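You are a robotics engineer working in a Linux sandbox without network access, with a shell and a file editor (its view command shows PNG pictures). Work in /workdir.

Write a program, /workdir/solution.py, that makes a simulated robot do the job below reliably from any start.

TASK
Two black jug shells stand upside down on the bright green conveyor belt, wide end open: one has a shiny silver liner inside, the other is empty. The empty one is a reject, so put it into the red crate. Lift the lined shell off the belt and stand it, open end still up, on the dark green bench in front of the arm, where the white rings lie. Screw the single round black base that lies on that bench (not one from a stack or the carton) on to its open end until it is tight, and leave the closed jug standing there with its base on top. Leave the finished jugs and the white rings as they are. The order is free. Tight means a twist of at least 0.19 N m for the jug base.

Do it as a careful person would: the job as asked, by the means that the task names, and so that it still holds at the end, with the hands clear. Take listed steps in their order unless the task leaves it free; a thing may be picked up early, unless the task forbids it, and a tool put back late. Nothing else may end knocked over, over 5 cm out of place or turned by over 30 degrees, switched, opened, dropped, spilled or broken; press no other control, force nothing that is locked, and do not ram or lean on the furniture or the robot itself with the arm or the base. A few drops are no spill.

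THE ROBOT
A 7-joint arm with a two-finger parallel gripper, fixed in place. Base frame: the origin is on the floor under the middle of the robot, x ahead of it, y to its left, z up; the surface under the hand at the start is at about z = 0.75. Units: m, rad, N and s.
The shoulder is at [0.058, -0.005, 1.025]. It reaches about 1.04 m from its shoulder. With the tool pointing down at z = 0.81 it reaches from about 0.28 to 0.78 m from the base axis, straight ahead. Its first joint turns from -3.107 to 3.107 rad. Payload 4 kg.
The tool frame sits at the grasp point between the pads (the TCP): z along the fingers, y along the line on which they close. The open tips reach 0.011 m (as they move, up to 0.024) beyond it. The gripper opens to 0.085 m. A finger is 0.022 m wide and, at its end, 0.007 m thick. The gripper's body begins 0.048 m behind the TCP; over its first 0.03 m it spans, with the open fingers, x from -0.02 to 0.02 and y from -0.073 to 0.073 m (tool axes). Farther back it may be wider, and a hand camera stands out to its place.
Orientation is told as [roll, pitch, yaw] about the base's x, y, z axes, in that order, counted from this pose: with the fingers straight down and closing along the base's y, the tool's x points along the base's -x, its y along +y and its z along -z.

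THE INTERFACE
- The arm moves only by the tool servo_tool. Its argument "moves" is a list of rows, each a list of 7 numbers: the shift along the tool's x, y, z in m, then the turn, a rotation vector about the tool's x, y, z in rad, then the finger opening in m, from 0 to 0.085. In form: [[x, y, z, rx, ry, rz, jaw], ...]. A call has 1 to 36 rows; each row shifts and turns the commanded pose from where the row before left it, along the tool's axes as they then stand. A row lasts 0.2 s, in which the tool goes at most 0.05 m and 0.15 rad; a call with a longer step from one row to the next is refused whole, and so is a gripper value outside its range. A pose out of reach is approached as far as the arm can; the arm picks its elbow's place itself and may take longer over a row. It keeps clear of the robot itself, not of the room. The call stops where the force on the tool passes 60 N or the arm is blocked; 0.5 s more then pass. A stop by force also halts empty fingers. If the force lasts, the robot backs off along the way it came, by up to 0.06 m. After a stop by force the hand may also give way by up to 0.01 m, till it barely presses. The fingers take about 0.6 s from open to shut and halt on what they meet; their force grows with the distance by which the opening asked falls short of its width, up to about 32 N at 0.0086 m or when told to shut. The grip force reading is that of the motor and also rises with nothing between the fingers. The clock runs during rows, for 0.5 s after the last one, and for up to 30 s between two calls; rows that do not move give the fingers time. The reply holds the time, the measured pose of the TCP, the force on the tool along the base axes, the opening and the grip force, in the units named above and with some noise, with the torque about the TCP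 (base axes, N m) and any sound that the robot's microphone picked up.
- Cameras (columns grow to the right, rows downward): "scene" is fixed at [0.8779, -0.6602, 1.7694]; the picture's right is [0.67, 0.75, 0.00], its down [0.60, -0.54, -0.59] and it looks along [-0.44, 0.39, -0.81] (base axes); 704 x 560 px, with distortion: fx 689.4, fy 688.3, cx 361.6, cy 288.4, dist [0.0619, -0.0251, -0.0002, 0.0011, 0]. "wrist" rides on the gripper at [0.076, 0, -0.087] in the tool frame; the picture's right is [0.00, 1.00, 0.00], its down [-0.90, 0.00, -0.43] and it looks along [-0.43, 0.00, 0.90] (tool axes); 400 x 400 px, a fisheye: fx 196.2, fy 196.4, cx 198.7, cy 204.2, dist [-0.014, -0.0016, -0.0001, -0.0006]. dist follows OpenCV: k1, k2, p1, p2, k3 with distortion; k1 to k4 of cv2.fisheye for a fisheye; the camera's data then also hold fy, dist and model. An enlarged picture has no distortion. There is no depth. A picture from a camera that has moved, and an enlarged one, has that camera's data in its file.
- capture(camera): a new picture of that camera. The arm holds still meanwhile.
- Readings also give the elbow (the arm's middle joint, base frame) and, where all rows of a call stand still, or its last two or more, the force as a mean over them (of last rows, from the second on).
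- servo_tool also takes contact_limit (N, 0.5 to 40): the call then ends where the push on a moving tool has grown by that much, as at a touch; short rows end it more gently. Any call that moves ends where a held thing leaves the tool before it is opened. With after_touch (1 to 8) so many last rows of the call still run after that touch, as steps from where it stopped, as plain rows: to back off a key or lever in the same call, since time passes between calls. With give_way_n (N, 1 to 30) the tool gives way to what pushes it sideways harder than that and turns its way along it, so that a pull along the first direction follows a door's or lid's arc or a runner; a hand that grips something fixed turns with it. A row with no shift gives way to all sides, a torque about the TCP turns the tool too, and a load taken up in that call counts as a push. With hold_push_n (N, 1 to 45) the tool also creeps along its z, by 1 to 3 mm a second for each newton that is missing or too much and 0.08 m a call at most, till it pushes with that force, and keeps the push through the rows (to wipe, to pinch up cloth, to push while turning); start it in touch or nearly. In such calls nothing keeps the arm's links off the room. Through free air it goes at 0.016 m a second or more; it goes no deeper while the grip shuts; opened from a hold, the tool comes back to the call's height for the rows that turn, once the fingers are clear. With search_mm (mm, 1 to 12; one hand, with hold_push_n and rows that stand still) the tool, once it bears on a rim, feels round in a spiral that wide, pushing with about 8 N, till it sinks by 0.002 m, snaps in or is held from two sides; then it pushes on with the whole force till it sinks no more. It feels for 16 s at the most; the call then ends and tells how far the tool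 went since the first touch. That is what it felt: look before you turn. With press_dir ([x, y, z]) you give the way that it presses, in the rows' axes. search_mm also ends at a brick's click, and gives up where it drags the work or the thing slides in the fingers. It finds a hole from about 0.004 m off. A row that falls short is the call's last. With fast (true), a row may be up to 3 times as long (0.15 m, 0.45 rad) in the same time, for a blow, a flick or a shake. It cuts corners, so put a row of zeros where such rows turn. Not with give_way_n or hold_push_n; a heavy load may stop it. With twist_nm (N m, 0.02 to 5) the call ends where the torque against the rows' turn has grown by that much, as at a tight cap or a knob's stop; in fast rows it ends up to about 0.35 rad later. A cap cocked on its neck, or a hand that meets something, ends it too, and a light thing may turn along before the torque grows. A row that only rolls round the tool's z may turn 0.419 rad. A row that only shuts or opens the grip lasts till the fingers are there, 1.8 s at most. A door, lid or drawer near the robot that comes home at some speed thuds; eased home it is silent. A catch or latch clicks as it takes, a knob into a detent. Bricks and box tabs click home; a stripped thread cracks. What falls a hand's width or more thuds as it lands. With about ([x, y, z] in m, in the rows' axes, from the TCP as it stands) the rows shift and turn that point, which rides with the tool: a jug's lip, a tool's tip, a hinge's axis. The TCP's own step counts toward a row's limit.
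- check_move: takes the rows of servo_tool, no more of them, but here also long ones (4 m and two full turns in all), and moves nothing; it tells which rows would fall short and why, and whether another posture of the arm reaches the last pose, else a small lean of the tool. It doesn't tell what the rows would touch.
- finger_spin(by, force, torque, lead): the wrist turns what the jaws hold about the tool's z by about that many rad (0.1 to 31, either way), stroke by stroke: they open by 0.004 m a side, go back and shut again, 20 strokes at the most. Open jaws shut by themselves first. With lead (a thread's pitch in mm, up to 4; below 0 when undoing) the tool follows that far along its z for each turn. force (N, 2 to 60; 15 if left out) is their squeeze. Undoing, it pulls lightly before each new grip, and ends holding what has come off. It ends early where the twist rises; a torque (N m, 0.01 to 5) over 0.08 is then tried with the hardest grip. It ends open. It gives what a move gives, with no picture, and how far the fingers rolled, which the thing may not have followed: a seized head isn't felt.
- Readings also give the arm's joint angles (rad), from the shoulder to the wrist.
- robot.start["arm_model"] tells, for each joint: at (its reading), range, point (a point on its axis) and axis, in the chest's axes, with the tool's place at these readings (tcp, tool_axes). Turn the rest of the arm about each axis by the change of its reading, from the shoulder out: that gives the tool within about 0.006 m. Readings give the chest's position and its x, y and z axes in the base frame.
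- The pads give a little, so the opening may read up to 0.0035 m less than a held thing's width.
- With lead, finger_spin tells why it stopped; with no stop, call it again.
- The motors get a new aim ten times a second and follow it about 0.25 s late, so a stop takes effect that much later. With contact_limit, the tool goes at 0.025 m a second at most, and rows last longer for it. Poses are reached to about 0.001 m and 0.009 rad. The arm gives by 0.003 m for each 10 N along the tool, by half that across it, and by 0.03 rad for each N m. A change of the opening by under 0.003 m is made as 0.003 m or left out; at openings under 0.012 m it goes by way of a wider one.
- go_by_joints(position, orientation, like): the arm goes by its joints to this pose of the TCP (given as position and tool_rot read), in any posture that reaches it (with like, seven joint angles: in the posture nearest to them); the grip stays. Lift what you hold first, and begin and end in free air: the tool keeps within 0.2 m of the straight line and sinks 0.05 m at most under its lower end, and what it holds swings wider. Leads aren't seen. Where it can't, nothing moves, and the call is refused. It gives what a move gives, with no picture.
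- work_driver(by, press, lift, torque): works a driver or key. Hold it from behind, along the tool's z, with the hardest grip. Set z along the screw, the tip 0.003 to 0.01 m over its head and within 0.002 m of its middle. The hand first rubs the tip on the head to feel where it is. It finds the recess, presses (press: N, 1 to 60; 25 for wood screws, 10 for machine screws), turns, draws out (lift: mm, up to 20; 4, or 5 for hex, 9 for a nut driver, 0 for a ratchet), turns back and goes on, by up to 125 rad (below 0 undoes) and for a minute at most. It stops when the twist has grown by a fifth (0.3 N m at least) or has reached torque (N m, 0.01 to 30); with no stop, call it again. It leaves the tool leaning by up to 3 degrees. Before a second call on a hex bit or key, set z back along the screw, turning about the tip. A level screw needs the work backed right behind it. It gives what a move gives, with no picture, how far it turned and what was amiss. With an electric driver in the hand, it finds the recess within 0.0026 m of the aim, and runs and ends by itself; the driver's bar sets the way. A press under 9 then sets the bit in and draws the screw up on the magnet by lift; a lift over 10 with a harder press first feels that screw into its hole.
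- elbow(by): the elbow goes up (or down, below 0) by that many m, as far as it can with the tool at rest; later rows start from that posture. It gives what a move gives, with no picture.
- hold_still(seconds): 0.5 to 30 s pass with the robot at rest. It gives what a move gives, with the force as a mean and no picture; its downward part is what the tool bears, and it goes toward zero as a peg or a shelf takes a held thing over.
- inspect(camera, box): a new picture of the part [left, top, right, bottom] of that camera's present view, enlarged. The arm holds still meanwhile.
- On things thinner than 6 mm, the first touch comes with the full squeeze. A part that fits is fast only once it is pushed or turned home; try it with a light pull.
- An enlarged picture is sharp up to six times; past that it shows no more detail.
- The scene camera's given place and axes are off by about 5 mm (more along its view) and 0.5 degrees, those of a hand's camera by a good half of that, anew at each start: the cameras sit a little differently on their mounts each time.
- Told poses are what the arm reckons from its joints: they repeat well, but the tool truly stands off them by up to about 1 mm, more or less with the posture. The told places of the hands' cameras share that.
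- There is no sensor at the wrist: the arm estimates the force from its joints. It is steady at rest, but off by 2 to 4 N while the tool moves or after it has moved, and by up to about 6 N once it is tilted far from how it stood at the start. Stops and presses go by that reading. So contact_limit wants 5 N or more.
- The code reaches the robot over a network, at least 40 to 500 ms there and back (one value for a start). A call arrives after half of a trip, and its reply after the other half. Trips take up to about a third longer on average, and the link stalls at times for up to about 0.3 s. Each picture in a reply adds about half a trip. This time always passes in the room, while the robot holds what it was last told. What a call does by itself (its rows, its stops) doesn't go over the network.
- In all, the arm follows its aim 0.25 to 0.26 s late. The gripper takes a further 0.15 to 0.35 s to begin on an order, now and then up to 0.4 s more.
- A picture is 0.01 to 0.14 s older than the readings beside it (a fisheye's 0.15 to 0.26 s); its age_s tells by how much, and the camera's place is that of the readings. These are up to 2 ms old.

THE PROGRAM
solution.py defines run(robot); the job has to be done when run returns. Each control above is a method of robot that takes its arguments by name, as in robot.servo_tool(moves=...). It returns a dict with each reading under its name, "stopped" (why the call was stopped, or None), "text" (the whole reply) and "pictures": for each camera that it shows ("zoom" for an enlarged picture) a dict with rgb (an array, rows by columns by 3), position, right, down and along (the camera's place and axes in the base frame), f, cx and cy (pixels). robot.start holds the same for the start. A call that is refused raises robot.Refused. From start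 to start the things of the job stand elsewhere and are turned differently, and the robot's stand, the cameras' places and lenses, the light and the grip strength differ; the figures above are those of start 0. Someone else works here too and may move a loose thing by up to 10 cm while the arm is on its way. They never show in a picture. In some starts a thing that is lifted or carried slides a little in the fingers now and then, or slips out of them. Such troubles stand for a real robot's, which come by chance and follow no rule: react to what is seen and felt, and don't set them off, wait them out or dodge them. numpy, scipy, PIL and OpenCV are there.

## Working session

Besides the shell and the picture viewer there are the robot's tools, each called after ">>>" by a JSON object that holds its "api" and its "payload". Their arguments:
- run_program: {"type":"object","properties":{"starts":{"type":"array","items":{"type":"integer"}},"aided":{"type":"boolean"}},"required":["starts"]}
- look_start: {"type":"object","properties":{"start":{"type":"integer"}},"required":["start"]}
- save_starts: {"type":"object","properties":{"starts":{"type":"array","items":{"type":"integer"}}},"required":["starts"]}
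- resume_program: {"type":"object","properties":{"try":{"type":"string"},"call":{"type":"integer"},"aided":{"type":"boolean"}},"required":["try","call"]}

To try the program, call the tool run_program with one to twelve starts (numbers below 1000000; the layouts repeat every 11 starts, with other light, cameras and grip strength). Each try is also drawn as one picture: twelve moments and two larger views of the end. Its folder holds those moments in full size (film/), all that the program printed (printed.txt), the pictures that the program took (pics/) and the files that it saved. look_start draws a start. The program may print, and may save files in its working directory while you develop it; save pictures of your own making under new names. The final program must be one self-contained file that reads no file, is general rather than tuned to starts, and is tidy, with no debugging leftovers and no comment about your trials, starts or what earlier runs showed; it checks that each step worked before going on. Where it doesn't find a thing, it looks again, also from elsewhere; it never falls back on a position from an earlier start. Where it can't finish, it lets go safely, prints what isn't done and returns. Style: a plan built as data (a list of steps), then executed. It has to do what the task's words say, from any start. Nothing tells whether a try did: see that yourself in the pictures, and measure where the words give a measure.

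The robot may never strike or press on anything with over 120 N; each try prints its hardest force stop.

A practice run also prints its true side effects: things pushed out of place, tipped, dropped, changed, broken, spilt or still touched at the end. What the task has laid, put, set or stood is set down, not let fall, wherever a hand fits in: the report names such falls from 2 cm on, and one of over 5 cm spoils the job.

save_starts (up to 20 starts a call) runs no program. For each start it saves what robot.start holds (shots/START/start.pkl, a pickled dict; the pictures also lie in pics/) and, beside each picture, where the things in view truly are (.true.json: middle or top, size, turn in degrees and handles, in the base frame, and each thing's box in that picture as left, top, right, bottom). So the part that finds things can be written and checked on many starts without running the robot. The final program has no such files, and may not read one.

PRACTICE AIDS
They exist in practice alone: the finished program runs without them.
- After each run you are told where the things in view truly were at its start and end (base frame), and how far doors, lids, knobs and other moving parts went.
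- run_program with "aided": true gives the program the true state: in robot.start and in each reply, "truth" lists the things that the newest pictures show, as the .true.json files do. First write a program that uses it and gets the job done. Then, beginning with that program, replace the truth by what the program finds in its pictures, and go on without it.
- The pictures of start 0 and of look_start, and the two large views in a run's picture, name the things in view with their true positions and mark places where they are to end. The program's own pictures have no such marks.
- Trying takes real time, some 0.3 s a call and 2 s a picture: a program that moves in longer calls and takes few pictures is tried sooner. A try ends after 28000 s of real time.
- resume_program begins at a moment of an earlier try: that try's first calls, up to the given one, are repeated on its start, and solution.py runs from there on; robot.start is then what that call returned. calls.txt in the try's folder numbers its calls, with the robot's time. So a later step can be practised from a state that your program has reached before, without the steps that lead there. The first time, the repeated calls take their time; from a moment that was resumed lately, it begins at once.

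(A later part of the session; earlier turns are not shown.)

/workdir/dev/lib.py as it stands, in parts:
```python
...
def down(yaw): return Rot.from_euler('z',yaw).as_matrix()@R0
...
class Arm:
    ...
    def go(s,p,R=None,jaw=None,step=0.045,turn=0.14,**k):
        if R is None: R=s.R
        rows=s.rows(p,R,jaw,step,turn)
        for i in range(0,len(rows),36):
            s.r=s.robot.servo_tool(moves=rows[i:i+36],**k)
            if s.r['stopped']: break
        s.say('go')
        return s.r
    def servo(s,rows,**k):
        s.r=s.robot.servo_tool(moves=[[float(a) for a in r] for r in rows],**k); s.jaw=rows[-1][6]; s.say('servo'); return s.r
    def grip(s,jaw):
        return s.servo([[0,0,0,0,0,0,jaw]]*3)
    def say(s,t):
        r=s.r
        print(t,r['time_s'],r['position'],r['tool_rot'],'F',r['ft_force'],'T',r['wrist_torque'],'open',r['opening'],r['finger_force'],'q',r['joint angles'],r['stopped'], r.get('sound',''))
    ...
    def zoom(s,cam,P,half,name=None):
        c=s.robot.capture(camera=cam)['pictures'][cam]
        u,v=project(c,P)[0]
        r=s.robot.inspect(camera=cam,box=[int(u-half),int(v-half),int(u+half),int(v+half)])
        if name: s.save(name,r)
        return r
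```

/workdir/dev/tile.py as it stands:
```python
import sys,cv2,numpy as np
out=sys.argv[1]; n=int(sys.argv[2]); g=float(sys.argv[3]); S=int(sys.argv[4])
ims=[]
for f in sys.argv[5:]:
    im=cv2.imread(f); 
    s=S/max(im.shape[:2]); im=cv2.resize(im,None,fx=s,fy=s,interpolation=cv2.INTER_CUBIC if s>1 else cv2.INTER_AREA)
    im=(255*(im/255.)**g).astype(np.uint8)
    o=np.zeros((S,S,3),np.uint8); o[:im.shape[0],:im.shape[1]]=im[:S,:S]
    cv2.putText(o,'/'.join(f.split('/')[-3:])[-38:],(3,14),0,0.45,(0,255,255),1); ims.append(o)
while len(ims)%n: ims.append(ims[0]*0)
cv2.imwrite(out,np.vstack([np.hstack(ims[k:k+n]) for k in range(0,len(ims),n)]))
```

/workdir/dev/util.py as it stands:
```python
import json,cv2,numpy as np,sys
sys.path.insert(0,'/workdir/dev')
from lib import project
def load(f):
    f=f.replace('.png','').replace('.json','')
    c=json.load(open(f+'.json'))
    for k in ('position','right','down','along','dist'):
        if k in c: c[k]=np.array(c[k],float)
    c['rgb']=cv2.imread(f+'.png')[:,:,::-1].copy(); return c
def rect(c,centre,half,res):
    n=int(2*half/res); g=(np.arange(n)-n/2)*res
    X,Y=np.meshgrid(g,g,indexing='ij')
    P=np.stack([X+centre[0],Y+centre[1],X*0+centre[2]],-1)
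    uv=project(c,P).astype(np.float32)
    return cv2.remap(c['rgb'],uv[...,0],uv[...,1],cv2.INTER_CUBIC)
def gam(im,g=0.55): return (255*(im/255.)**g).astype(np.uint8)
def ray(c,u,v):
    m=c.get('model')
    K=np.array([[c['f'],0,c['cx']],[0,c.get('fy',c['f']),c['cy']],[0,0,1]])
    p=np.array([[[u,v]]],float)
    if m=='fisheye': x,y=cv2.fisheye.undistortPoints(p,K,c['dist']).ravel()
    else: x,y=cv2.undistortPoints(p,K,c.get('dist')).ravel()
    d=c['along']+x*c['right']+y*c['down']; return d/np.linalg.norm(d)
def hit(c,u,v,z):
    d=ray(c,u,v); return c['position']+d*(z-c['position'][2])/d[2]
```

View /workdir/dev/t.png

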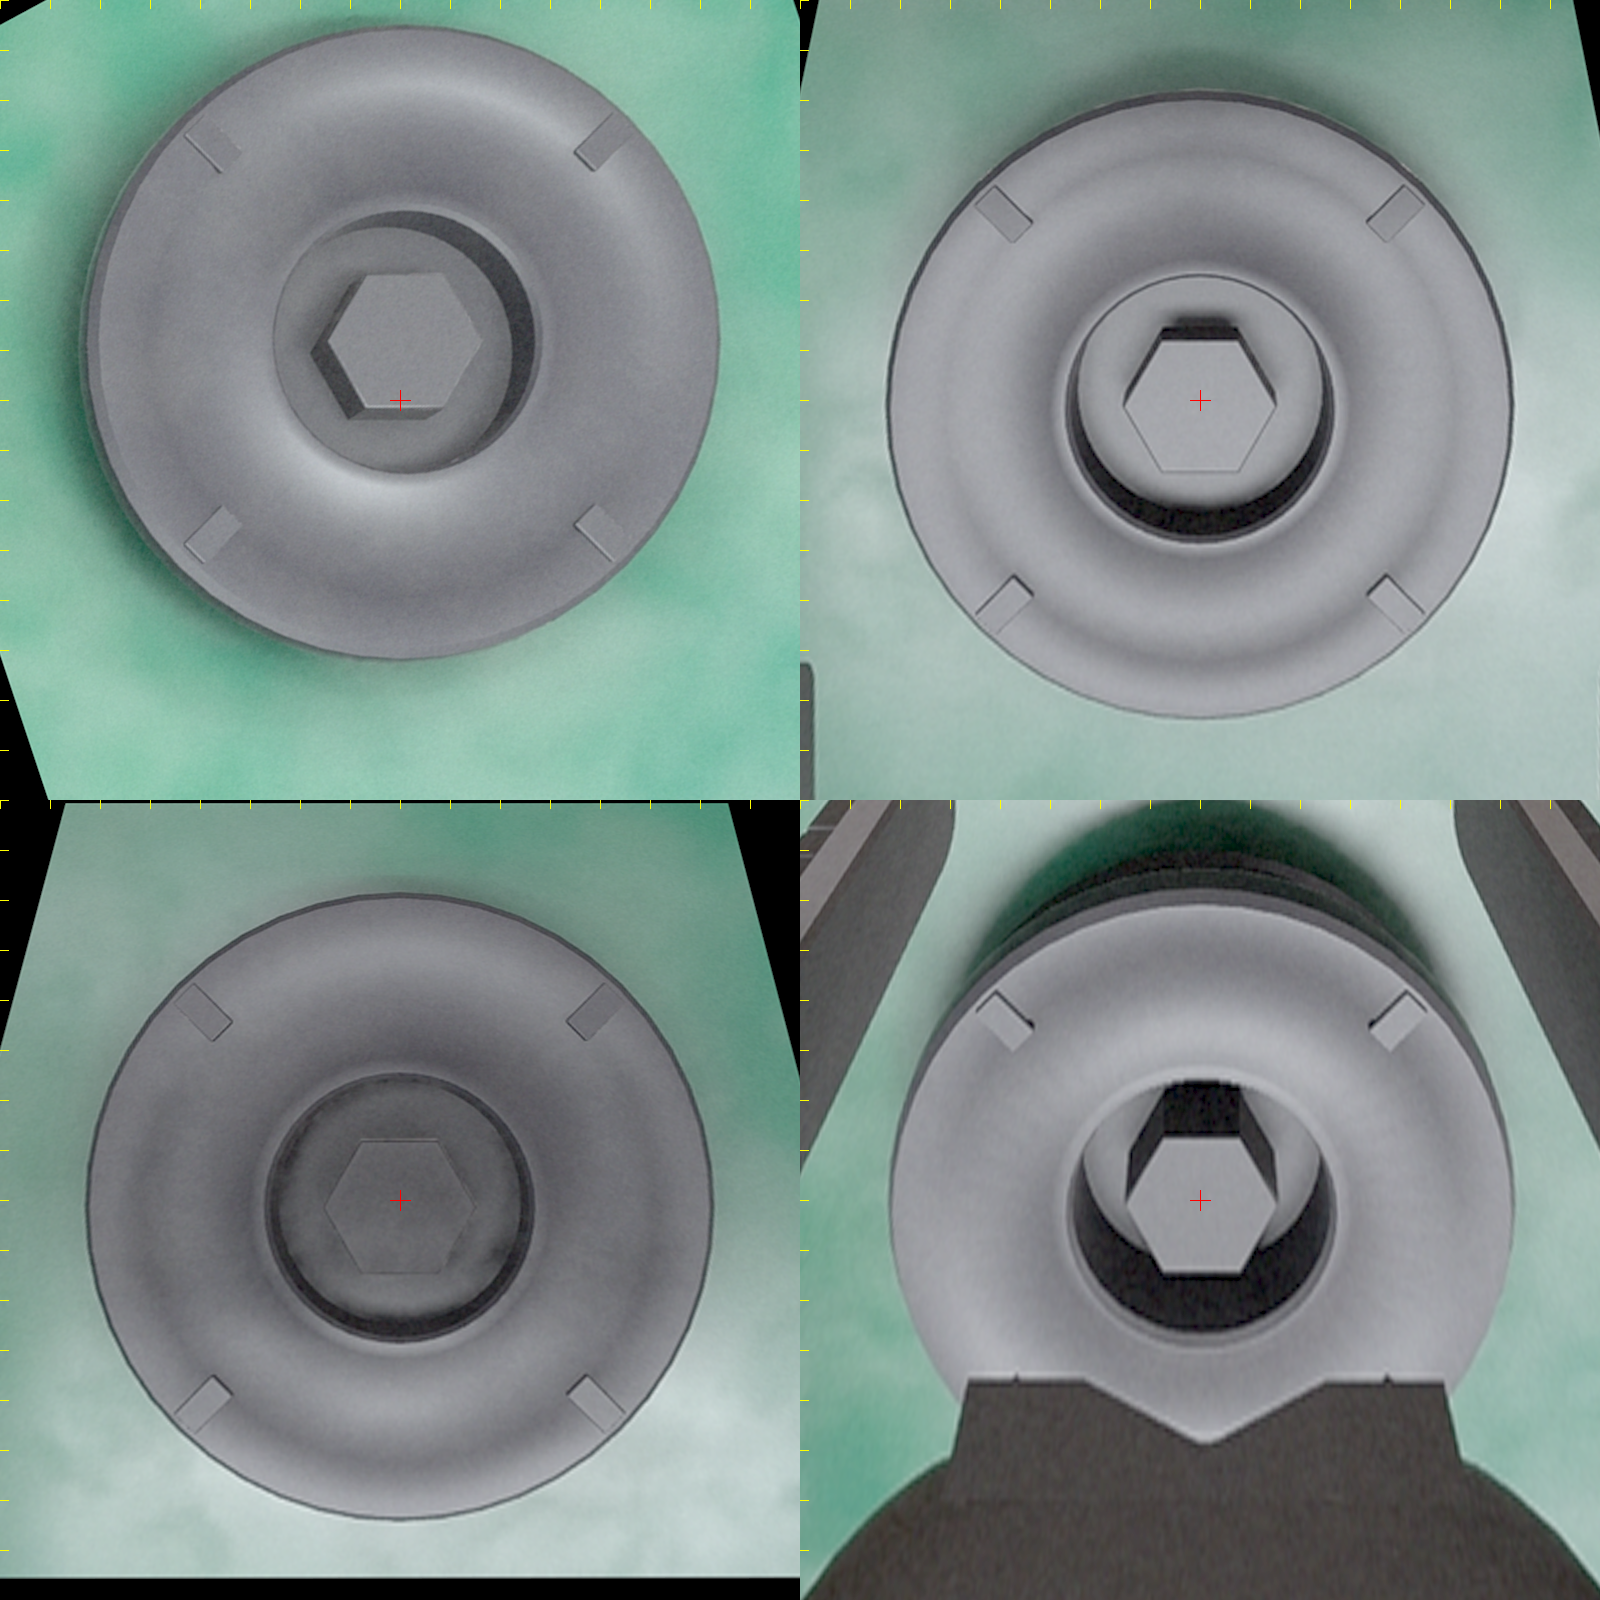

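```bash
cd /workdir; cat > dev/m1.py <<'E'
from util import *
ims=[]
for n,C in (('021',[0.728,-0.052,0.943]),('028',[0.725,0.121,0.943]),('004',[0.728,-0.052,0.943]),('006',[0.725,0.121,0.943])):
    c=load(f'/workdir/runs/003_start2/pics/{n}_zoom'); print(c['rgb'].shape,c['position'],c['f'])
    im=gam(rect(c,C,0.08,0.0002)).copy()
    for k in range(0,800,50):
        cv2.line(im,(k,0),(k,8),(255,255,0)); cv2.line(im,(0,k),(8,k),(255,255,0))
    cv2.drawMarker(im,(400,400),(255,0,0))
    ims.append(im)
cv2.imwrite('/workdir/dev/t.png',np.vstack([np.hstack(ims[:2]),np.hstack(ims[2:])])[:,:,::-1])
E
cd dev; python3 m1.py
```

```text
(400, 400, 3) [ 0.6431 -0.0577  1.1185] 396.9
(400, 400, 3) [0.6447 0.0312 1.1162] 295.2
(563, 704, 3) [ 0.6141 -0.8018  1.561 ] 2123.4
(563, 704, 3) [ 0.6141 -0.8018  1.561 ] 2483.6
```

View /workdir/dev/t.png

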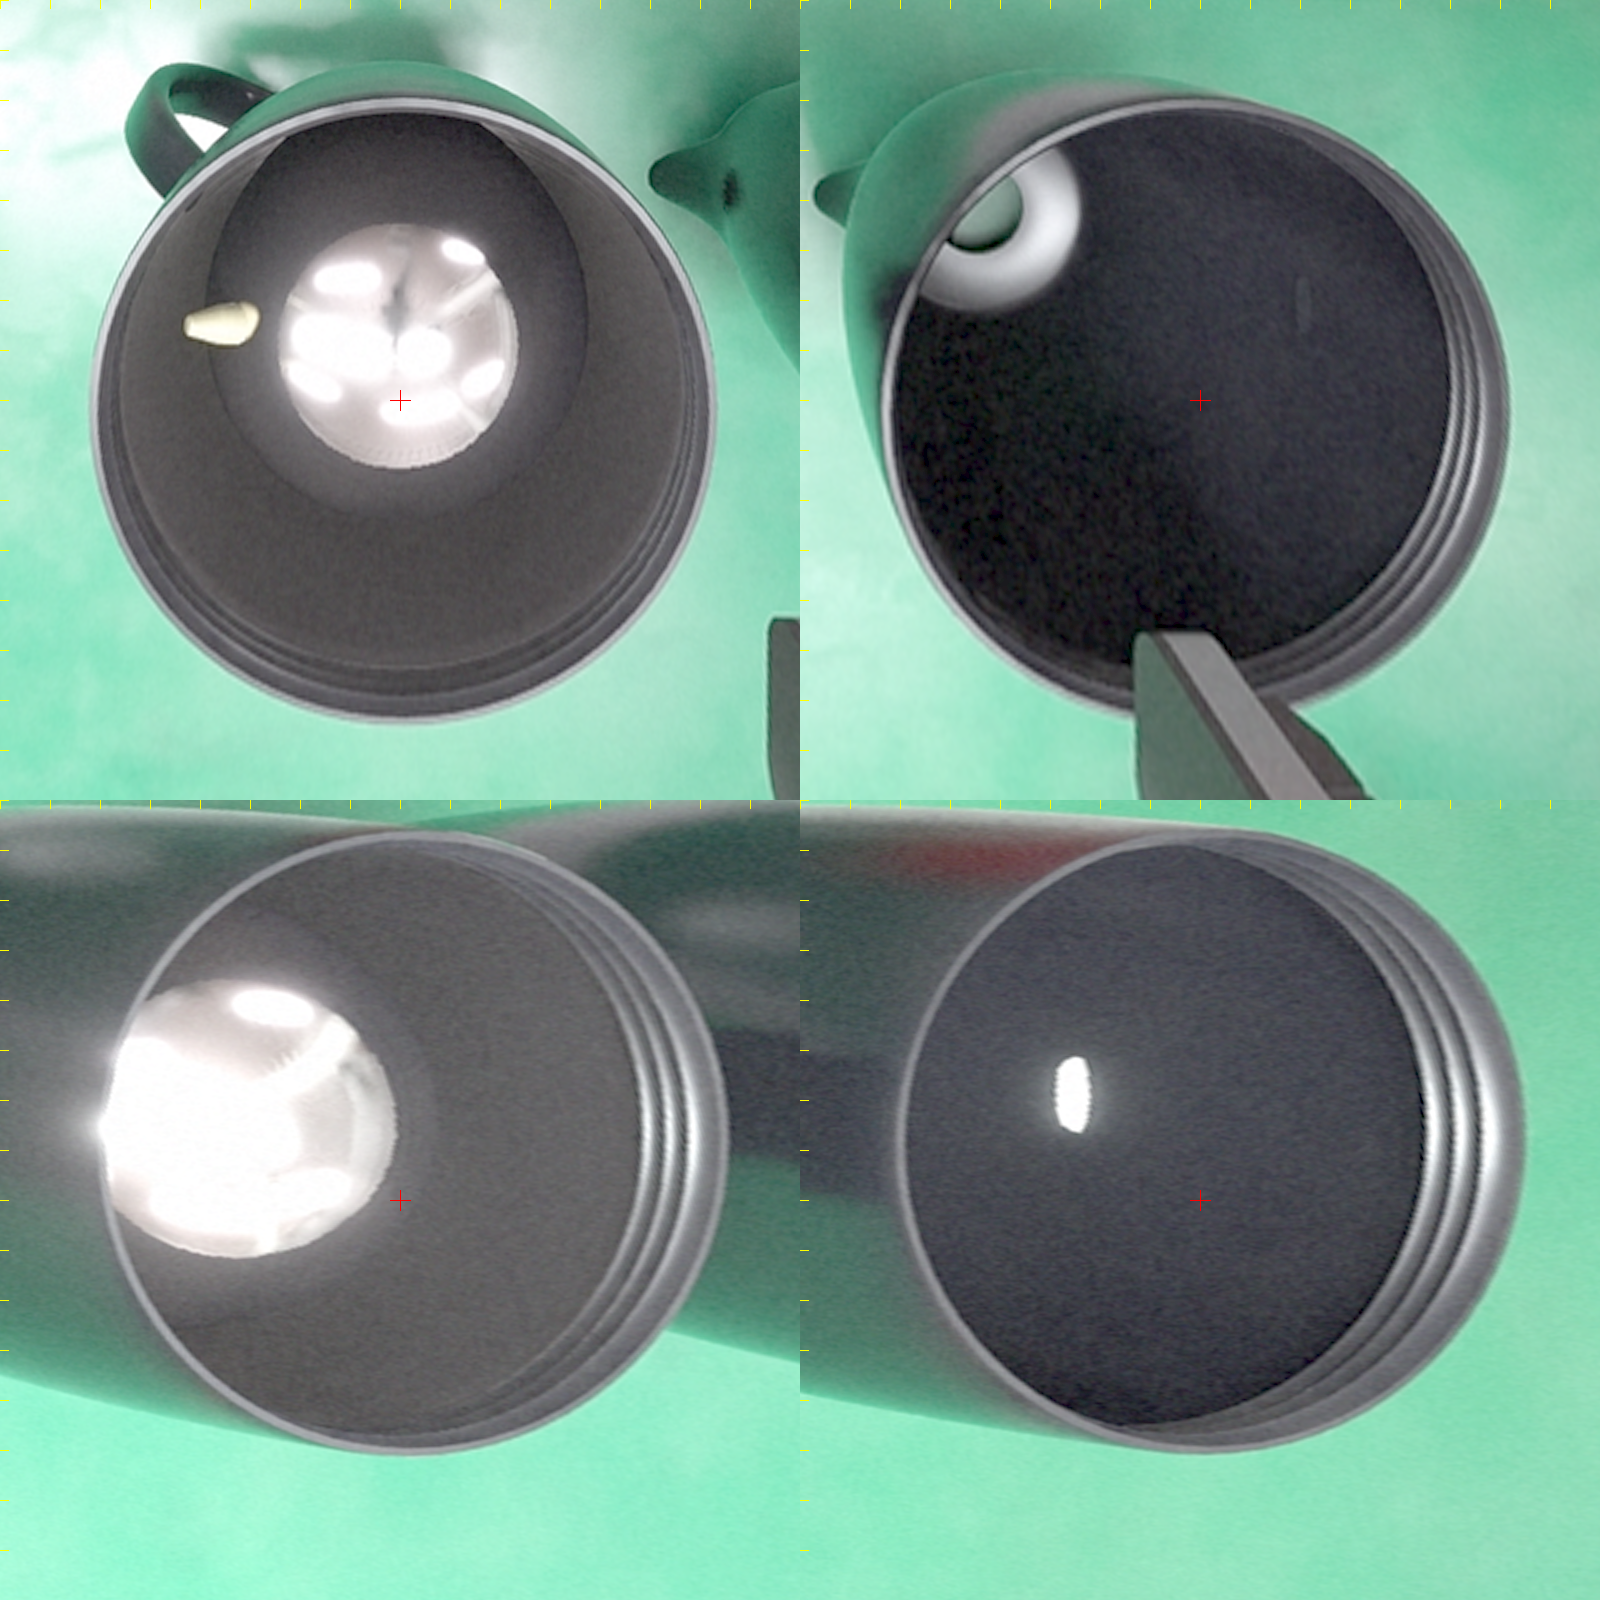

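```bash
cd /workdir; cat >> dev/lib.py <<'E'
def truth(r,names):
    for t in r.get('truth',[]):
        if any(t['name']==n for n in names): print('   TRUE',{k:v for k,v in t.items() if k not in('size','box','handles','moves','shut_open')})
E
cat > dev/e2.py <<'E'
def run(robot):
    a=Arm(robot)
    B=np.array([0.348,-0.4,0.766]); L=np.array([0.728,-0.052,0.943]); G=np.array([0.468,-0.23,0.94])
    def look(): 
        truth(robot.capture(camera='wrist'),["jug shell's liner",'jug shell','pressure screw'])
    def weigh():
        a.r=robot.hold_still(seconds=1.0); a.say('still')
    a.go([0.45,-0.15,1.05],down(1.2))
    P=L+[-0.0613,0,0]
    a.go(P+[0,0,0.05],down(np.pi/2),jaw=0.024); look(); weigh()
    a.go(P+[0,0,-0.002],down(np.pi/2),contact_limit=8); look(); weigh()
    a.grip(0); look(); weigh()
    a.go(P+[0,0,0.03],down(np.pi/2),step=0.01); look(); weigh()
    a.zoom('scene',L+[0,0,-0.03],90)
    Q=G+[-0.0613,0,0]
    a.go(Q+[0,0,0.03],down(np.pi/2),step=0.025); look(); weigh()
    a.go(Q+[0,0,0.006],down(np.pi/2),step=0.01); weigh()
    a.go(Q+[0,0,-0.01],down(np.pi/2),step=0.002,contact_limit=5); look(); weigh()
    a.grip(0.024); look();weigh()
    a.go(Q+[0,0,0.06],down(np.pi/2),step=0.02); look()
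    a.go([0.348,-0.4,1.0],down(np.pi/2),jaw=0.031)
    a.go(B+[0,0,0.035],down(np.pi/2)); look(); weigh()
    a.go(B+[0,0,0.03],down(np.pi/2)); a.zoom('wrist',B,50)
    a.go(B+[0,0,0.008],down(np.pi/2),step=0.002,contact_limit=5); look(); weigh();a.zoom('wrist',B,50)
    a.go(a.p+[0,0,0.002],down(np.pi/2)); weigh()
    a.grip(0); look();weigh();a.zoom('wrist',B,50)
    a.go(a.p+[0,0,0.03],down(np.pi/2),step=0.01); look(); weigh()
    a.zoom('scene',a.p,60)
    a.go([0.348,-0.4,1.0],down(np.pi/2))
    a.go([0.4,-0.3,1.0],down(np.pi))
    a.go([G[0],G[1],1.0],down(np.pi*1.7)); look()
    a.zoom('scene',a.p-[0,0,0.04],60)
E
cat dev/lib.py dev/e2.py > solution.py
```

```text
(no output)
```

>>> {"api": "run_program", "payload": {"starts": [2], "aided": true}}

```text
start 2: the program ran to its end; ended at 78 s after 58 calls; force stops 0; side effects: base screw is still touched; picture: runs/004_start2/film.png
truly, at the start (base frame, m): empty jug shell middle [0.725, 0.136, 0.848], turned -90.0 degrees; reject crate middle [0.346, 0.302, 0.82], turned 89.0 degrees; jug shell middle [0.72, -0.065, 0.848], turned 60.0 degrees; near bench top [0.408, -0.2, 0.75], turned -90.0 degrees; jug base middle [0.348, -0.4, 0.758], turned -90.0 degrees; pressure screw middle [0.348, -0.4, 0.758], turned to 0.0 degrees (shut 0.0, open 900.0); silicone seal ring middle [0.34, -0.115, 0.752], turned -90.0 degrees
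truly, at the end (base frame, m): empty jug shell middle [0.725, 0.136, 0.848], turned -90.0 degrees; reject crate middle [0.346, 0.302, 0.82], turned 89.0 degrees; jug shell middle [0.46, -0.244, 0.845], turned 59.0 degrees; near bench top [0.408, -0.2, 0.75], turned -90.0 degrees; jug base middle [0.468, -0.229, 0.972], turned 126.0 degrees; pressure screw middle [0.468, -0.229, 0.971], turned to 0.0 degrees (shut 0.0, open 900.0); jug shell's liner middle [0.468, -0.23, 0.852], turned -101.0 degrees; silicone seal ring middle [0.682, -0.368, 0.925], turned 68.0 degrees; vacuum jug middle [0.668, -0.36, 0.855], turned -31.0 degrees; vacuum jug's liner middle [0.682, -0.368, 0.847], turned 68.0 degrees; silicone seal ring middle [0.34, -0.115, 0.752], turned -90.0 degrees; silicone seal ring middle [0.503, -0.018, 0.752], turned -50.0 degrees; jug base middle [0.682, -0.368, 0.761], turned -31.0 degrees; silicone seal ring middle [0.68, -0.515, 0.925], turned 105.0 degrees; vacuum jug middle [0.673, -0.5, 0.855], turned -63.0 degrees; silicone seal ring middle [0.815, -0.374, 0.925], turned -6.0 degrees
truly, parts that move: pressure screw turns from 0 (shut) to 900 (open) degrees: 0 at the start, 0 to 0 on the way, 0 at the end
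 1.574] F [-0.2, 2.8, -1.6] T [-0.49, -0.04, 0.04] open 0.0308 0.1 q [-1.066, 0.764, -0.187, 1.667, 0.197, 0.731, -0.787] None 
servo 59.2 [0.3484, -0.4001, 0.7858] [0.003, -0.002, 1.564] F [0.5, 2.8, -1.6] T [-0.37, 0.06, 0.1] open 0.0272 20.1 q [-1.063, 0.764, -0.185, 1.667, 0.195, 0.731, -0.794] None 
   TRUE {'name': 'jug shell', 'centre': [0.46, -0.244, 0.845], 'yaw': 59.0, 'tilt': 0, 'foot_top_z': [0.75, 0.94]}
   TRUE {'name': 'pressure screw', 'centre': [0.348, -0.4, 0.758], 'axis': [0.0, 0.0, -1.0], 'pivot': [0.348, -0.4, 0.75], 'now': 0.0}
   TRUE {'name': "jug shell's liner", 'centre': [0.468, -0.23, 0.852], 'yaw': -101.0, 'tilt': 180, 'foot_top_z': [0.777, 0.928]}
still 61.5 [0.3484, -0.4001, 0.7858] [0.003, -0.002, 1.564] F [0.5, 2.8, -1.6] T [-0.38, 0.06, 0.09] open 0.0272 20.0 q [-1.063, 0.764, -0.185, 1.667, 0.195, 0.731, -0.794] None 
go 64.0 [0.348, -0.4005, 0.8166] [0.002, 0.001, 1.573] F [-0.6, 0.1, -3.7] T [-0.09, 0.05, -0.03] open 0.0272 19.5 q [-1.072, 0.71, -0.195, 1.649, 0.18, 0.799, -0.771] None 
   TRUE {'name': 'jug shell', 'centre': [0.46, -0.244, 0.845], 'yaw': 59.0, 'tilt': 0, 'foot_top_z': [0.75, 0.94]}
   TRUE {'name': 'pressure screw', 'centre': [0.348, -0.4, 0.788], 'axis': [0.0, 0.0, -1.0], 'pivot': [0.348, -0.4, 0.78], 'now': 0.0}
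   TRUE {'name': "jug shell's liner", 'centre': [0.468, -0.23, 0.852], 'yaw': -101.0, 'tilt': 180, 'foot_top_z': [0.777, 0.928]}
still 66.3 [0.3483, -0.4003, 0.8156] [0.002, 0.0, 1.574] F [-0.5, 0.0, -4.2] T [-0.09, 0.08, -0.02] open 0.0272 19.5 q [-1.072, 0.712, -0.194, 1.649, 0.18, 0.798, -0.771] None 
go 69.3 [0.3473, -0.3995, 1.0007] [-0.003, 0.0, 1.574] F [-0.8, 1.1, -0.8] T [-0.22, -0.1, -0.06] open 0.0272 20.0 q [-1.1, 0.485, -0.237, 1.384, 0.11, 1.283, -0.71] None 
go 72.5 [0.3998, -0.3002, 0.9991] [0.0, 0.003, 3.138] F [-2.6, 1.7, -1.2] T [-0.31, -0.35, -0.06] open 0.0272 20.3 q [-1.14, 0.456, -0.623, 1.518, 0.272, 1.253, 0.476] None 
go 76.6 [0.4686, -0.2305, 0.9986] [0.0, 0.0, -0.941] F [-1.8, 0.5, -2.6] T [-0.15, -0.17, -0.04] open 0.0272 19.3 q [-1.157, 0.693, -1.178, 1.452, 0.639, 1.419, 2.171] None 
   TRUE {'name': 'jug shell', 'centre': [0.46, -0.244, 0.845], 'yaw': 59.0, 'tilt': 0, 'foot_top_z': [0.75, 0.94]}
   TRUE {'name': 'pressure screw', 'centre': [0.468, -0.229, 0.971], 'axis': [-0.01, 0.0, -1.0], 'pivot': [0.468, -0.229, 0.963], 'now': 0.0}
   TRUE {'name': "jug shell's liner", 'centre': [0.468, -0.23, 0.852], 'yaw': -101.0, 'tilt': 180, 'foot_top_z': [0.777, 0.928]}
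```

```bash
cd /workdir/runs/004_start2; grep -v "pressure\|liner" printed.txt | cut -c1-220; tail -5 calls.txt; cd /workdir;  python3 dev/tile.py dev/t.png 3 0.6 600 runs/004_start2/pics/*zoom.png
```

```text
go 2.5 [0.45, -0.149, 1.0501] [0.004, 0.0, 1.203] F [0.1, 0.9, 0.2] T [-0.24, 0.13, 0.06] open 0.0852 0.1 q [-0.539, 0.281, -0.229, 1.522, 0.065, 1.347, -1.634] None 
go 4.5 [0.6675, -0.0534, 0.9939] [0.002, 0.005, 1.567] F [-1.3, 1.0, 0.0] T [-0.27, -0.05, -0.1] open 0.024 0.0 q [-0.194, 0.801, -0.281, 0.843, 0.206, 1.52, -1.59] None 
   TRUE {'name': 'jug shell', 'centre': [0.72, -0.065, 0.848], 'yaw': 60.0, 'tilt': 0, 'foot_top_z': [0.753, 0.943]}
still 6.8 [0.6671, -0.0534, 0.9935] [-0.002, 0.004, 1.566] F [-0.8, 1.2, -1.1] T [-0.28, 0.01, -0.05] open 0.024 0.1 q [-0.195, 0.798, -0.281, 0.853, 0.204, 1.511, -1.592] None 
go 9.7 [0.667, -0.0523, 0.9406] [0.002, -0.004, 1.574] F [-1.6, 0.9, 0.4] T [-0.13, -0.27, 0.1] open 0.024 0.0 q [-0.223, 0.827, -0.318, 0.974, 0.232, 1.372, -1.609] None 
   TRUE {'name': 'jug shell', 'centre': [0.72, -0.065, 0.848], 'yaw': 60.0, 'tilt': 0, 'foot_top_z': [0.753, 0.943]}
still 12.0 [0.667, -0.0521, 0.9408] [0.002, -0.005, 1.574] F [-1.4, 0.9, 0.4] T [-0.13, -0.25, 0.1] open 0.024 0.0 q [-0.223, 0.827, -0.318, 0.974, 0.232, 1.372, -1.609] None 
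servo 13.8 [0.667, -0.052, 0.9408] [0.004, -0.005, 1.576] F [-1.0, 1.7, 0.2] T [-0.17, -0.18, 0.18] open 0.004 17.4 q [-0.222, 0.829, -0.318, 0.972, 0.232, 1.375, -1.609] None 
   TRUE {'name': 'jug shell', 'centre': [0.719, -0.066, 0.848], 'yaw': 59.0, 'tilt': 0, 'foot_top_z': [0.753, 0.943]}
still 16.1 [0.667, -0.052, 0.9408] [0.004, -0.005, 1.576] F [-1.1, 1.8, 0.1] T [-0.16, -0.18, 0.16] open 0.004 17.3 q [-0.223, 0.829, -0.318, 0.972, 0.232, 1.375, -1.609] None 
go 17.9 [0.6661, -0.0518, 0.9733] [-0.004, 0.0, 1.567] F [-0.9, 2.2, -5.8] T [-0.46, 0.15, 0.02] open 0.004 16.9 q [-0.211, 0.803, -0.309, 0.915, 0.223, 1.449, -1.609] None 
   TRUE {'name': 'jug shell', 'centre': [0.719, -0.067, 0.88], 'yaw': 59.0, 'tilt': 0, 'foot_top_z': [0.785, 0.975]}
still 20.2 [0.6661, -0.052, 0.973] [-0.004, 0.0, 1.566] F [-0.8, 2.3, -5.6] T [-0.47, 0.16, 0.01] open 0.004 16.8 q [-0.213, 0.803, -0.309, 0.915, 0.223, 1.449, -1.609] None 
go 24.6 [0.4074, -0.2297, 0.9698] [0.0, 0.007, 1.569] F [0.2, 1.1, -3.4] T [-0.24, 0.31, -0.05] open 0.004 16.6 q [-0.831, 0.353, -0.333, 1.707, 0.133, 1.1, -1.117] None 
   TRUE {'name': 'jug shell', 'centre': [0.459, -0.246, 0.877], 'yaw': 58.0, 'tilt': 1, 'foot_top_z': [0.781, 0.972]}
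still 26.9 [0.4075, -0.2299, 0.9696] [0.0, 0.005, 1.569] F [-0.7, 0.1, -3.6] T [-0.15, 0.25, -0.13] open 0.004 16.7 q [-0.829, 0.353, -0.333, 1.707, 0.133, 1.101, -1.117] None 
go 28.3 [0.4061, -0.2307, 0.9455] [-0.002, -0.003, 1.574] F [-0.4, 2.7, -3.8] T [-0.41, 0.24, 0.15] open 0.004 17.1 q [-0.831, 0.382, -0.325, 1.751, 0.134, 1.031, -1.108] None 
still 30.1 [0.4061, -0.2307, 0.946] [-0.002, -0.003, 1.574] F [-0.4, 2.6, -3.6] T [-0.4, 0.24, 0.16] open 0.004 17.1 q [-0.831, 0.38, -0.325, 1.751, 0.134, 1.031, -1.108] None 
go 32.5 [0.407, -0.2299, 0.9382] [-0.002, -0.003, 1.574] F [-2.0, 1.5, -4.1] T [-0.27, 0.1, -0.04] open 0.004 16.0 q [-0.824, 0.391, -0.319, 1.765, 0.138, 1.007, -1.114] stopped in row 8: the force on the tool changed by
   TRUE {'name': 'jug shell', 'centre': [0.46, -0.244, 0.845], 'yaw': 59.0, 'tilt': 0, 'foot_top_z': [0.75, 0.94]}
still 34.8 [0.407, -0.23, 0.9382] [-0.003, -0.003, 1.574] F [-1.9, 1.5, -4.3] T [-0.26, 0.1, -0.04] open 0.004 16.5 q [-0.826, 0.391, -0.319, 1.765, 0.138, 1.007, -1.114] None 
servo 36.4 [0.407, -0.2301, 0.9383] [-0.003, -0.003, 1.574] F [-2.2, 0.7, -1.5] T [-0.14, -0.12, -0.01] open 0.024 0.1 q [-0.826, 0.391, -0.319, 1.765, 0.138, 1.007, -1.114] None 
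   TRUE {'name': 'jug shell', 'centre': [0.46, -0.244, 0.845], 'yaw': 59.0, 'tilt': 0, 'foot_top_z': [0.75, 0.94]}
still 38.7 [0.407, -0.2301, 0.9383] [-0.003, -0.003, 1.574] F [-2.2, 0.6, -1.5] T [-0.13, -0.11, -0.02] open 0.024 0.0 q [-0.824, 0.391, -0.319, 1.765, 0.138, 1.007, -1.114] None 
go 40.3 [0.4068, -0.2292, 0.9999] [0.003, 0.002, 1.566] F [-2.3, 0.8, -2.1] T [-0.1, -0.2, 0.0] open 0.024 0.1 q [-0.819, 0.321, -0.314, 1.644, 0.108, 1.196, -1.096] None 
   TRUE {'name': 'jug shell', 'centre': [0.46, -0.244, 0.845], 'yaw': 59.0, 'tilt': 0, 'foot_top_z': [0.75, 0.94]}
go 42.6 [0.3478, -0.4013, 0.9994] [0.004, -0.003, 1.574] F [-2.2, 2.1, -1.6] T [-0.31, -0.11, 0.1] open 0.0308 0.0 q [-1.094, 0.494, -0.234, 1.372, 0.115, 1.293, -0.712] None 
go 44.4 [0.3499, -0.4001, 0.8009] [-0.006, 0.002, 1.566] F [-1.5, 3.0, -0.2] T [-0.39, -0.19, 0.02] open 0.0308 0.1 q [-1.073, 0.737, -0.199, 1.663, 0.192, 0.756, -0.791] None 
   TRUE {'name': 'jug shell', 'centre': [0.46, -0.244, 0.845], 'yaw': 59.0, 'tilt': 0, 'foot_top_z': [0.75, 0.94]}
still 46.7 [0.3495, -0.3998, 0.8011] [-0.006, 0.004, 1.566] F [-1.4, 3.1, -1.6] T [-0.35, -0.18, 0.01] open 0.0308 0.1 q [-1.073, 0.737, -0.199, 1.665, 0.192, 0.754, -0.791] None 
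go 47.7 [0.3481, -0.4, 0.7962] [-0.005, 0.003, 1.574] F [-1.1, 2.3, 0.4] T [-0.32, 0.06, 0.1] open 0.0308 0.1 q [-1.077, 0.744, -0.199, 1.67, 0.195, 0.742, -0.782] None 
go 51.5 [0.3487, -0.4006, 0.7835] [0.002, -0.002, 1.573] F [-0.6, 3.5, 0.9] T [-0.62, -0.02, 0.07] open 0.0308 0.0 q [-1.066, 0.77, -0.187, 1.667, 0.199, 0.726, -0.787] stopped in row 10: the force on the tool changed by
   TRUE {'name': 'jug shell', 'centre': [0.46, -0.244, 0.845], 'yaw': 59.0, 'tilt': 0, 'foot_top_z': [0.75, 0.94]}
still 53.8 [0.3488, -0.4006, 0.7835] [0.004, 0.0, 1.573] F [-0.5, 3.6, 0.4] T [-0.62, -0.02, 0.08] open 0.0308 0.1 q [-1.065, 0.77, -0.187, 1.667, 0.199, 0.726, -0.787] None 
go 55.7 [0.3484, -0.4002, 0.786] [0.004, 0.0, 1.573] F [-0.2, 2.8, -1.5] T [-0.5, -0.04, 0.05] open 0.0308 0.0 q [-1.066, 0.764, -0.187, 1.667, 0.197, 0.731, -0.787] None 
still 57.6 [0.3484, -0.4001, 0.7858] [0.004, -0.002, 1.574] F [-0.2, 2.8, -1.6] T [-0.49, -0.04, 0.04] open 0.0308 0.1 q [-1.066, 0.764, -0.187, 1.667, 0.197, 0.731, -0.787] None 
servo 59.2 [0.3484, -0.4001, 0.7858] [0.003, -0.002, 1.564] F [0.5, 2.8, -1.6] T [-0.37, 0.06, 0.1] open 0.0272 20.1 q [-1.063, 0.764, -0.185, 1.667, 0.195, 0.731, -0.794] None 
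   TRUE {'name': 'jug shell', 'centre': [0.46, -0.244, 0.845], 'yaw': 59.0, 'tilt': 0, 'foot_top_z': [0.75, 0.94]}
still 61.5 [0.3484, -0.4001, 0.7858] [0.003, -0.002, 1.564] F [0.5, 2.8, -1.6] T [-0.38, 0.06, 0.09] open 0.0272 20.0 q [-1.063, 0.764, -0.185, 1.667, 0.195, 0.731, -0.794] None 
go 64.0 [0.348, -0.4005, 0.8166] [0.002, 0.001, 1.573] F [-0.6, 0.1, -3.7] T [-0.09, 0.05, -0.03] open 0.0272 19.5 q [-1.072, 0.71, -0.195, 1.649, 0.18, 0.799, -0.771] None 
   TRUE {'name': 'jug shell', 'centre': [0.46, -0.244, 0.845], 'yaw': 59.0, 'tilt': 0, 'foot_top_z': [0.75, 0.94]}
still 66.3 [0.3483, -0.4003, 0.8156] [0.002, 0.0, 1.574] F [-0.5, 0.0, -4.2] T [-0.09, 0.08, -0.02] open 0.0272 19.5 q [-1.072, 0.712, -0.194, 1.649, 0.18, 0.798, -0.771] None 
go 69.3 [0.3473, -0.3995, 1.0007] [-0.003, 0.0, 1.574] F [-0.8, 1.1, -0.8] T [-0.22, -0.1, -0.06] open 0.0272 20.0 q [-1.1, 0.485, -0.237, 1.384, 0.11, 1.283, -0.71] None 
go 72.5 [0.3998, -0.3002, 0.9991] [0.0, 0.003, 3.138] F [-2.6, 1.7, -1.2] T [-0.31, -0.35, -0.06] open 0.0272 20.3 q [-1.14, 0.456, -0.623, 1.518, 0.272, 1.253, 0.476] None 
go 76.6 [0.4686, -0.2305, 0.9986] [0.0, 0.0, -0.941] F [-1.8, 0.5, -2.6] T [-0.15, -0.17, -0.04] open 0.0272 19.3 q [-1.157, 0.693, -1.178, 1.452, 0.639, 1.419, 2.171] None 
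   TRUE {'name': 'jug shell', 'centre': [0.46, -0.244, 0.845], 'yaw': 59.0, 'tilt': 0, 'foot_top_z': [0.75, 0.94]}
54 72.5 s servo_tool
55 76.6 s servo_tool
56 76.9 s capture
57 77.3 s capture
58 77.8 s inspect
```

View /workdir/dev/t.png

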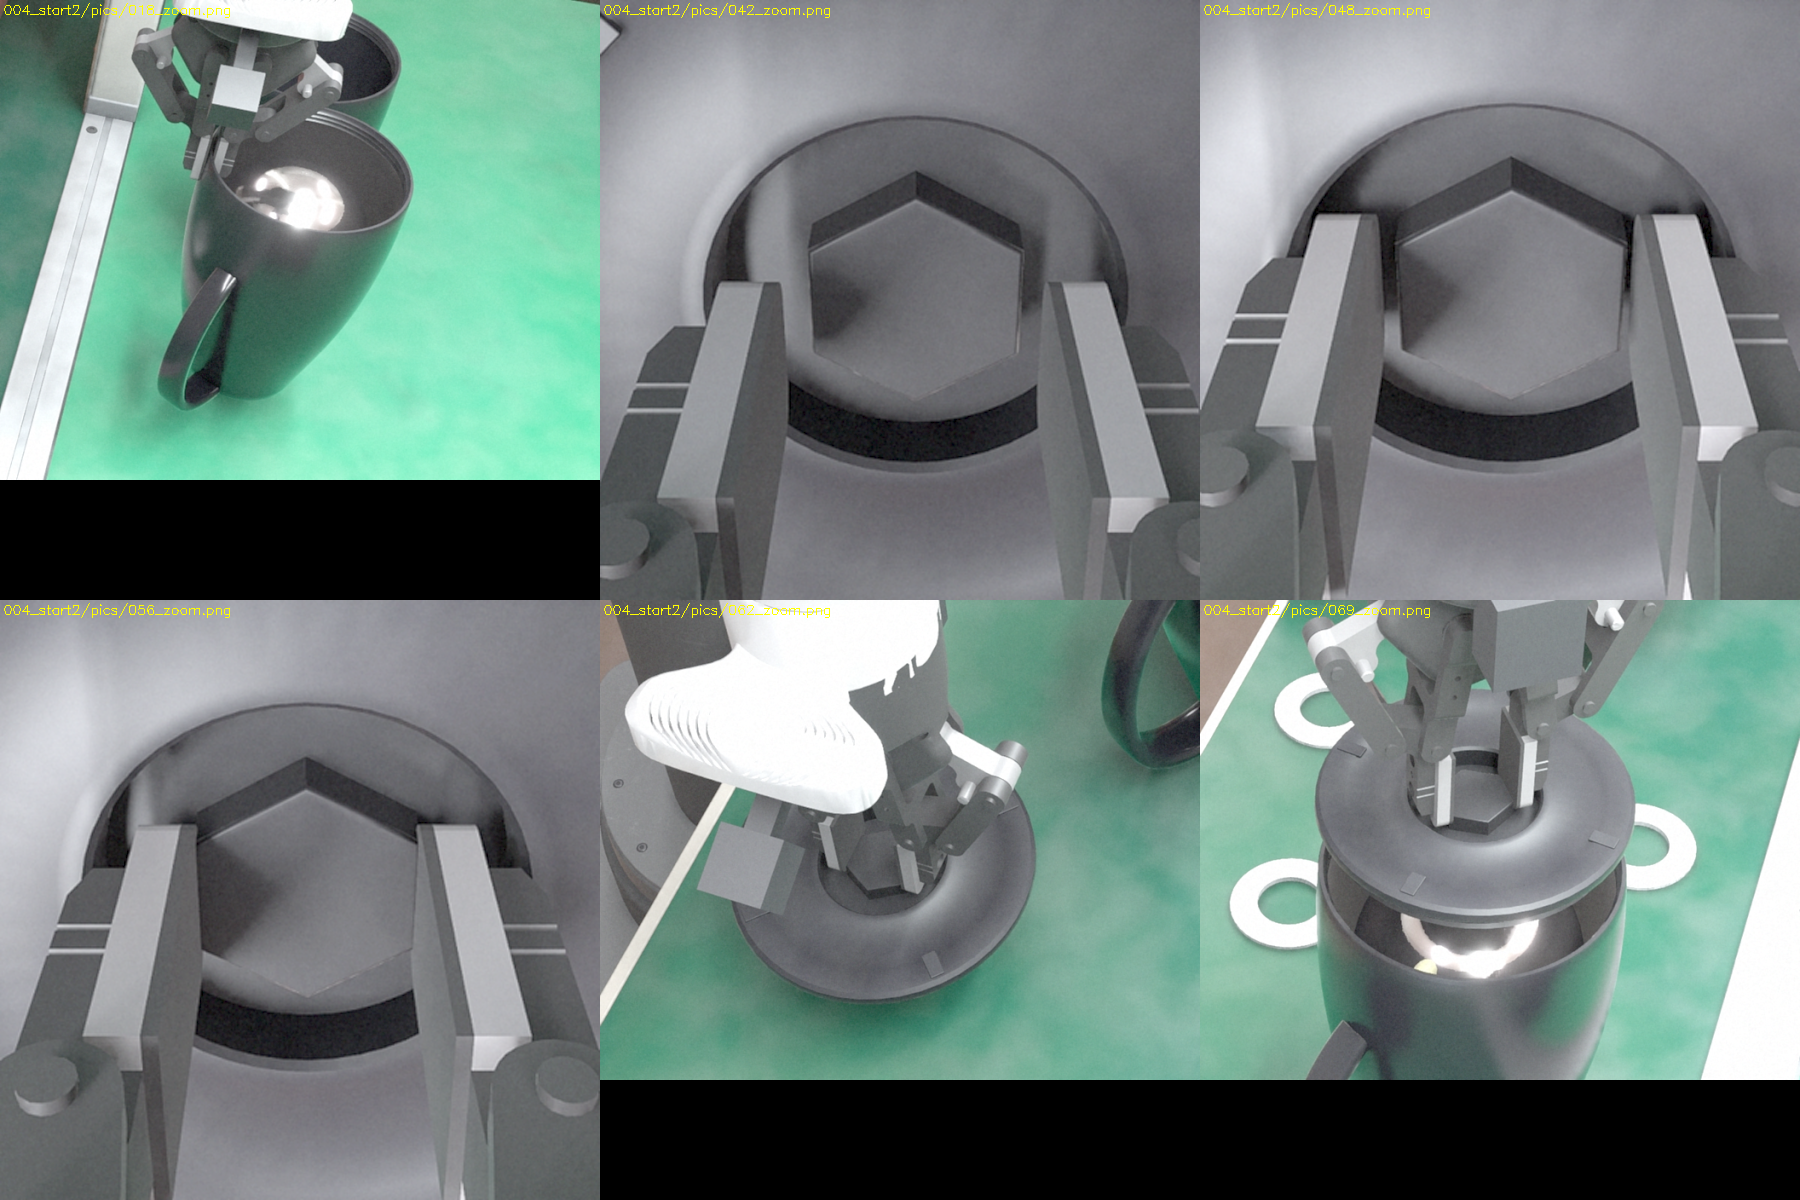

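```bash
cd /workdir; cat > dev/e3.py <<'E'
def run(robot):
    a=Arm.__new__(Arm); a.robot=robot; a.jaw=0; a.r=robot.hold_still(seconds=0.5)
    G=np.array([0.468,-0.23,0.94])
    def look(): 
        r=robot.capture(camera='wrist')
        print('      ',[(t['name'][-6:],t['centre'],t.get('yaw',t.get('now')),t.get('tilt')) for t in r['truth'] if t['name'] in ("jug shell's liner",'jug shell','pressure screw','jug base') and t['centre'][2]>0.8 and t['centre'][0]<0.6])
    R=down(np.pi*1.7+0.5)
    a.go(G+[0,0,0.045],R); a.go(G+[0,0,0.04],R);look()
    a.go(G+[0,0,0.015],R,step=0.002,contact_limit=7); print(a.r['text']);look()
    a.servo([[0,0,0,0,0,0,0]]*5,hold_push_n=8); print(a.r['text']);look()
    a.zoom('scene',G,60)
    for i in range(11):
        a.servo([[0,0,0,0,0,0.125,0]]*4,hold_push_n=10,twist_nm=0.4); look()
        if a.r['stopped']: print(a.r['text'])
    a.zoom('scene',G,60)
E
cat dev/lib.py dev/e3.py > solution.py
```

```text
(no output)
```

>>> {"api": "resume_program", "payload": {"try": "004_start2", "call": 58, "aided": true}}

```text
start 2: the program ran to its end; ended at 113 s after 34 calls; force stops 0; side effects: base screw is still touched; base is still touched; picture: runs/005_start2/film.png
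truly, at the start (base frame, m): empty jug shell middle [0.725, 0.136, 0.848], turned -90.0 degrees; reject crate middle [0.346, 0.302, 0.82], turned 89.0 degrees; jug shell middle [0.72, -0.065, 0.848], turned 60.0 degrees; near bench top [0.408, -0.2, 0.75], turned -90.0 degrees; jug base middle [0.348, -0.4, 0.758], turned -90.0 degrees; pressure screw middle [0.348, -0.4, 0.758], turned to 0.0 degrees (shut 0.0, open 900.0); silicone seal ring middle [0.34, -0.115, 0.752], turned -90.0 degrees
truly, at the end (base frame, m): empty jug shell middle [0.725, 0.136, 0.848], turned -90.0 degrees; reject crate middle [0.346, 0.302, 0.82], turned 89.0 degrees; jug shell middle [0.458, -0.243, 0.845], turned 56.0 degrees; near bench top [0.408, -0.2, 0.75], turned -90.0 degrees; jug base middle [0.467, -0.229, 0.941], turned 5.0 degrees; pressure screw middle [0.467, -0.229, 0.939], turned to 166.0 degrees (shut 0.0, open 900.0); silicone seal ring middle [0.682, -0.368, 0.925], turned 68.0 degrees; vacuum jug middle [0.668, -0.36, 0.855], turned -31.0 degrees; silicone seal ring middle [0.34, -0.115, 0.752], turned -90.0 degrees; vacuum jug's liner middle [0.682, -0.368, 0.847], turned 68.0 degrees; silicone seal ring middle [0.503, -0.018, 0.752], turned -50.0 degrees; jug base middle [0.682, -0.368, 0.761], turned -31.0 degrees; silicone seal ring middle [0.68, -0.515, 0.925], turned 105.0 degrees; vacuum jug middle [0.673, -0.5, 0.855], turned -63.0 degrees; silicone seal ring middle [0.31, 0.031, 0.752], turned -70.0 degrees; vacuum jug's liner middle [0.68, -0.515, 0.847], turned 105.0 degrees
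truly, parts that move: pressure screw turns from 0 (shut) to 900 (open) degrees: 0 at the start, 0 to 166 on the way, 166 at the end
.7 q [-0.895, 0.518, -0.595, 1.531, 0.304, 1.19, 0.449] None 
       [(' shell', [0.458, -0.242, 0.845], 57.0, 0), ('g base', [0.467, -0.229, 0.942], 146.0, 0), (' screw', [0.467, -0.229, 0.94], 134.5, None), (' liner', [0.467, -0.229, 0.852], -103.0, 180)]
servo 101.0 [0.4671, -0.2292, 0.9666] [-0.002, -0.002, 2.84] F [-1.4, 1.3, 9.8] T [-0.02, 0.1, 0.25] open 0.0272 20.1 q [-0.815, 0.49, -0.457, 1.534, 0.227, 1.171, 0.012] None 
       [(' shell', [0.458, -0.242, 0.845], 57.0, 0), ('g base', [0.467, -0.229, 0.942], 143.0, 0), (' screw', [0.467, -0.229, 0.94], 161.0, None), (' liner', [0.467, -0.229, 0.852], -103.0, 180)]
servo 103.2 [0.467, -0.2289, 0.9665] [-0.002, 0.0, 2.34] F [-3.3, 1.6, 7.8] T [0.0, -0.06, 0.05] open 0.0272 19.8 q [-0.731, 0.469, -0.325, 1.541, 0.157, 1.157, -0.424] None 
       [(' shell', [0.459, -0.242, 0.845], 57.0, 0), ('g base', [0.467, -0.229, 0.942], 117.0, 0), (' screw', [0.467, -0.229, 0.94], 163.2, None), (' liner', [0.467, -0.229, 0.852], -103.0, 180)]
servo 105.3 [0.4673, -0.2288, 0.9663] [-0.002, 0.0, 1.843] F [-3.2, 2.2, 9.4] T [-0.09, -0.07, 0.07] open 0.0272 19.6 q [-0.646, 0.454, -0.194, 1.546, 0.091, 1.148, -0.864] None 
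       [(' shell', [0.459, -0.242, 0.845], 56.0, 0), ('g base', [0.467, -0.229, 0.941], 89.0, 0), (' screw', [0.467, -0.229, 0.94], 164.1, None), (' liner', [0.467, -0.229, 0.852], -103.0, 180)]
servo 107.3 [0.4675, -0.2288, 0.966] [-0.004, 0.0, 1.34] F [-2.1, 2.9, 9.0] T [-0.27, -0.02, 0.1] open 0.0272 19.5 q [-0.557, 0.445, -0.065, 1.552, 0.03, 1.143, -1.312] None 
       [(' shell', [0.459, -0.242, 0.845], 56.0, 0), ('g base', [0.467, -0.229, 0.941], 61.0, 0), (' screw', [0.467, -0.229, 0.939], 164.9, None), (' liner', [0.467, -0.229, 0.852], -103.0, 180)]
servo 109.4 [0.4681, -0.2289, 0.9657] [-0.003, 0.001, 0.845] F [-3.1, 1.2, 9.7] T [-0.01, -0.36, -0.04] open 0.0272 19.9 q [-0.469, 0.443, 0.065, 1.553, -0.028, 1.143, -1.758] None 
       [(' shell', [0.459, -0.242, 0.845], 56.0, 0), ('g base', [0.468, -0.229, 0.941], 34.0, 0), (' screw', [0.468, -0.229, 0.939], 165.5, None), (' liner', [0.467, -0.229, 0.852], -103.0, 180)]
servo 111.5 [0.4681, -0.2296, 0.9654] [-0.004, -0.003, 0.344] F [-0.4, 2.3, 8.5] T [-0.12, -0.1, 0.09] open 0.0268 20.1 q [-0.386, 0.443, 0.192, 1.56, -0.089, 1.143, -2.201] None 
       [(' shell', [0.458, -0.243, 0.845], 56.0, 0), ('g base', [0.467, -0.229, 0.941], 5.0, 0), (' screw', [0.467, -0.229, 0.939], 166.0, None), (' liner', [0.467, -0.229, 0.853], -104.0, 180)]
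```

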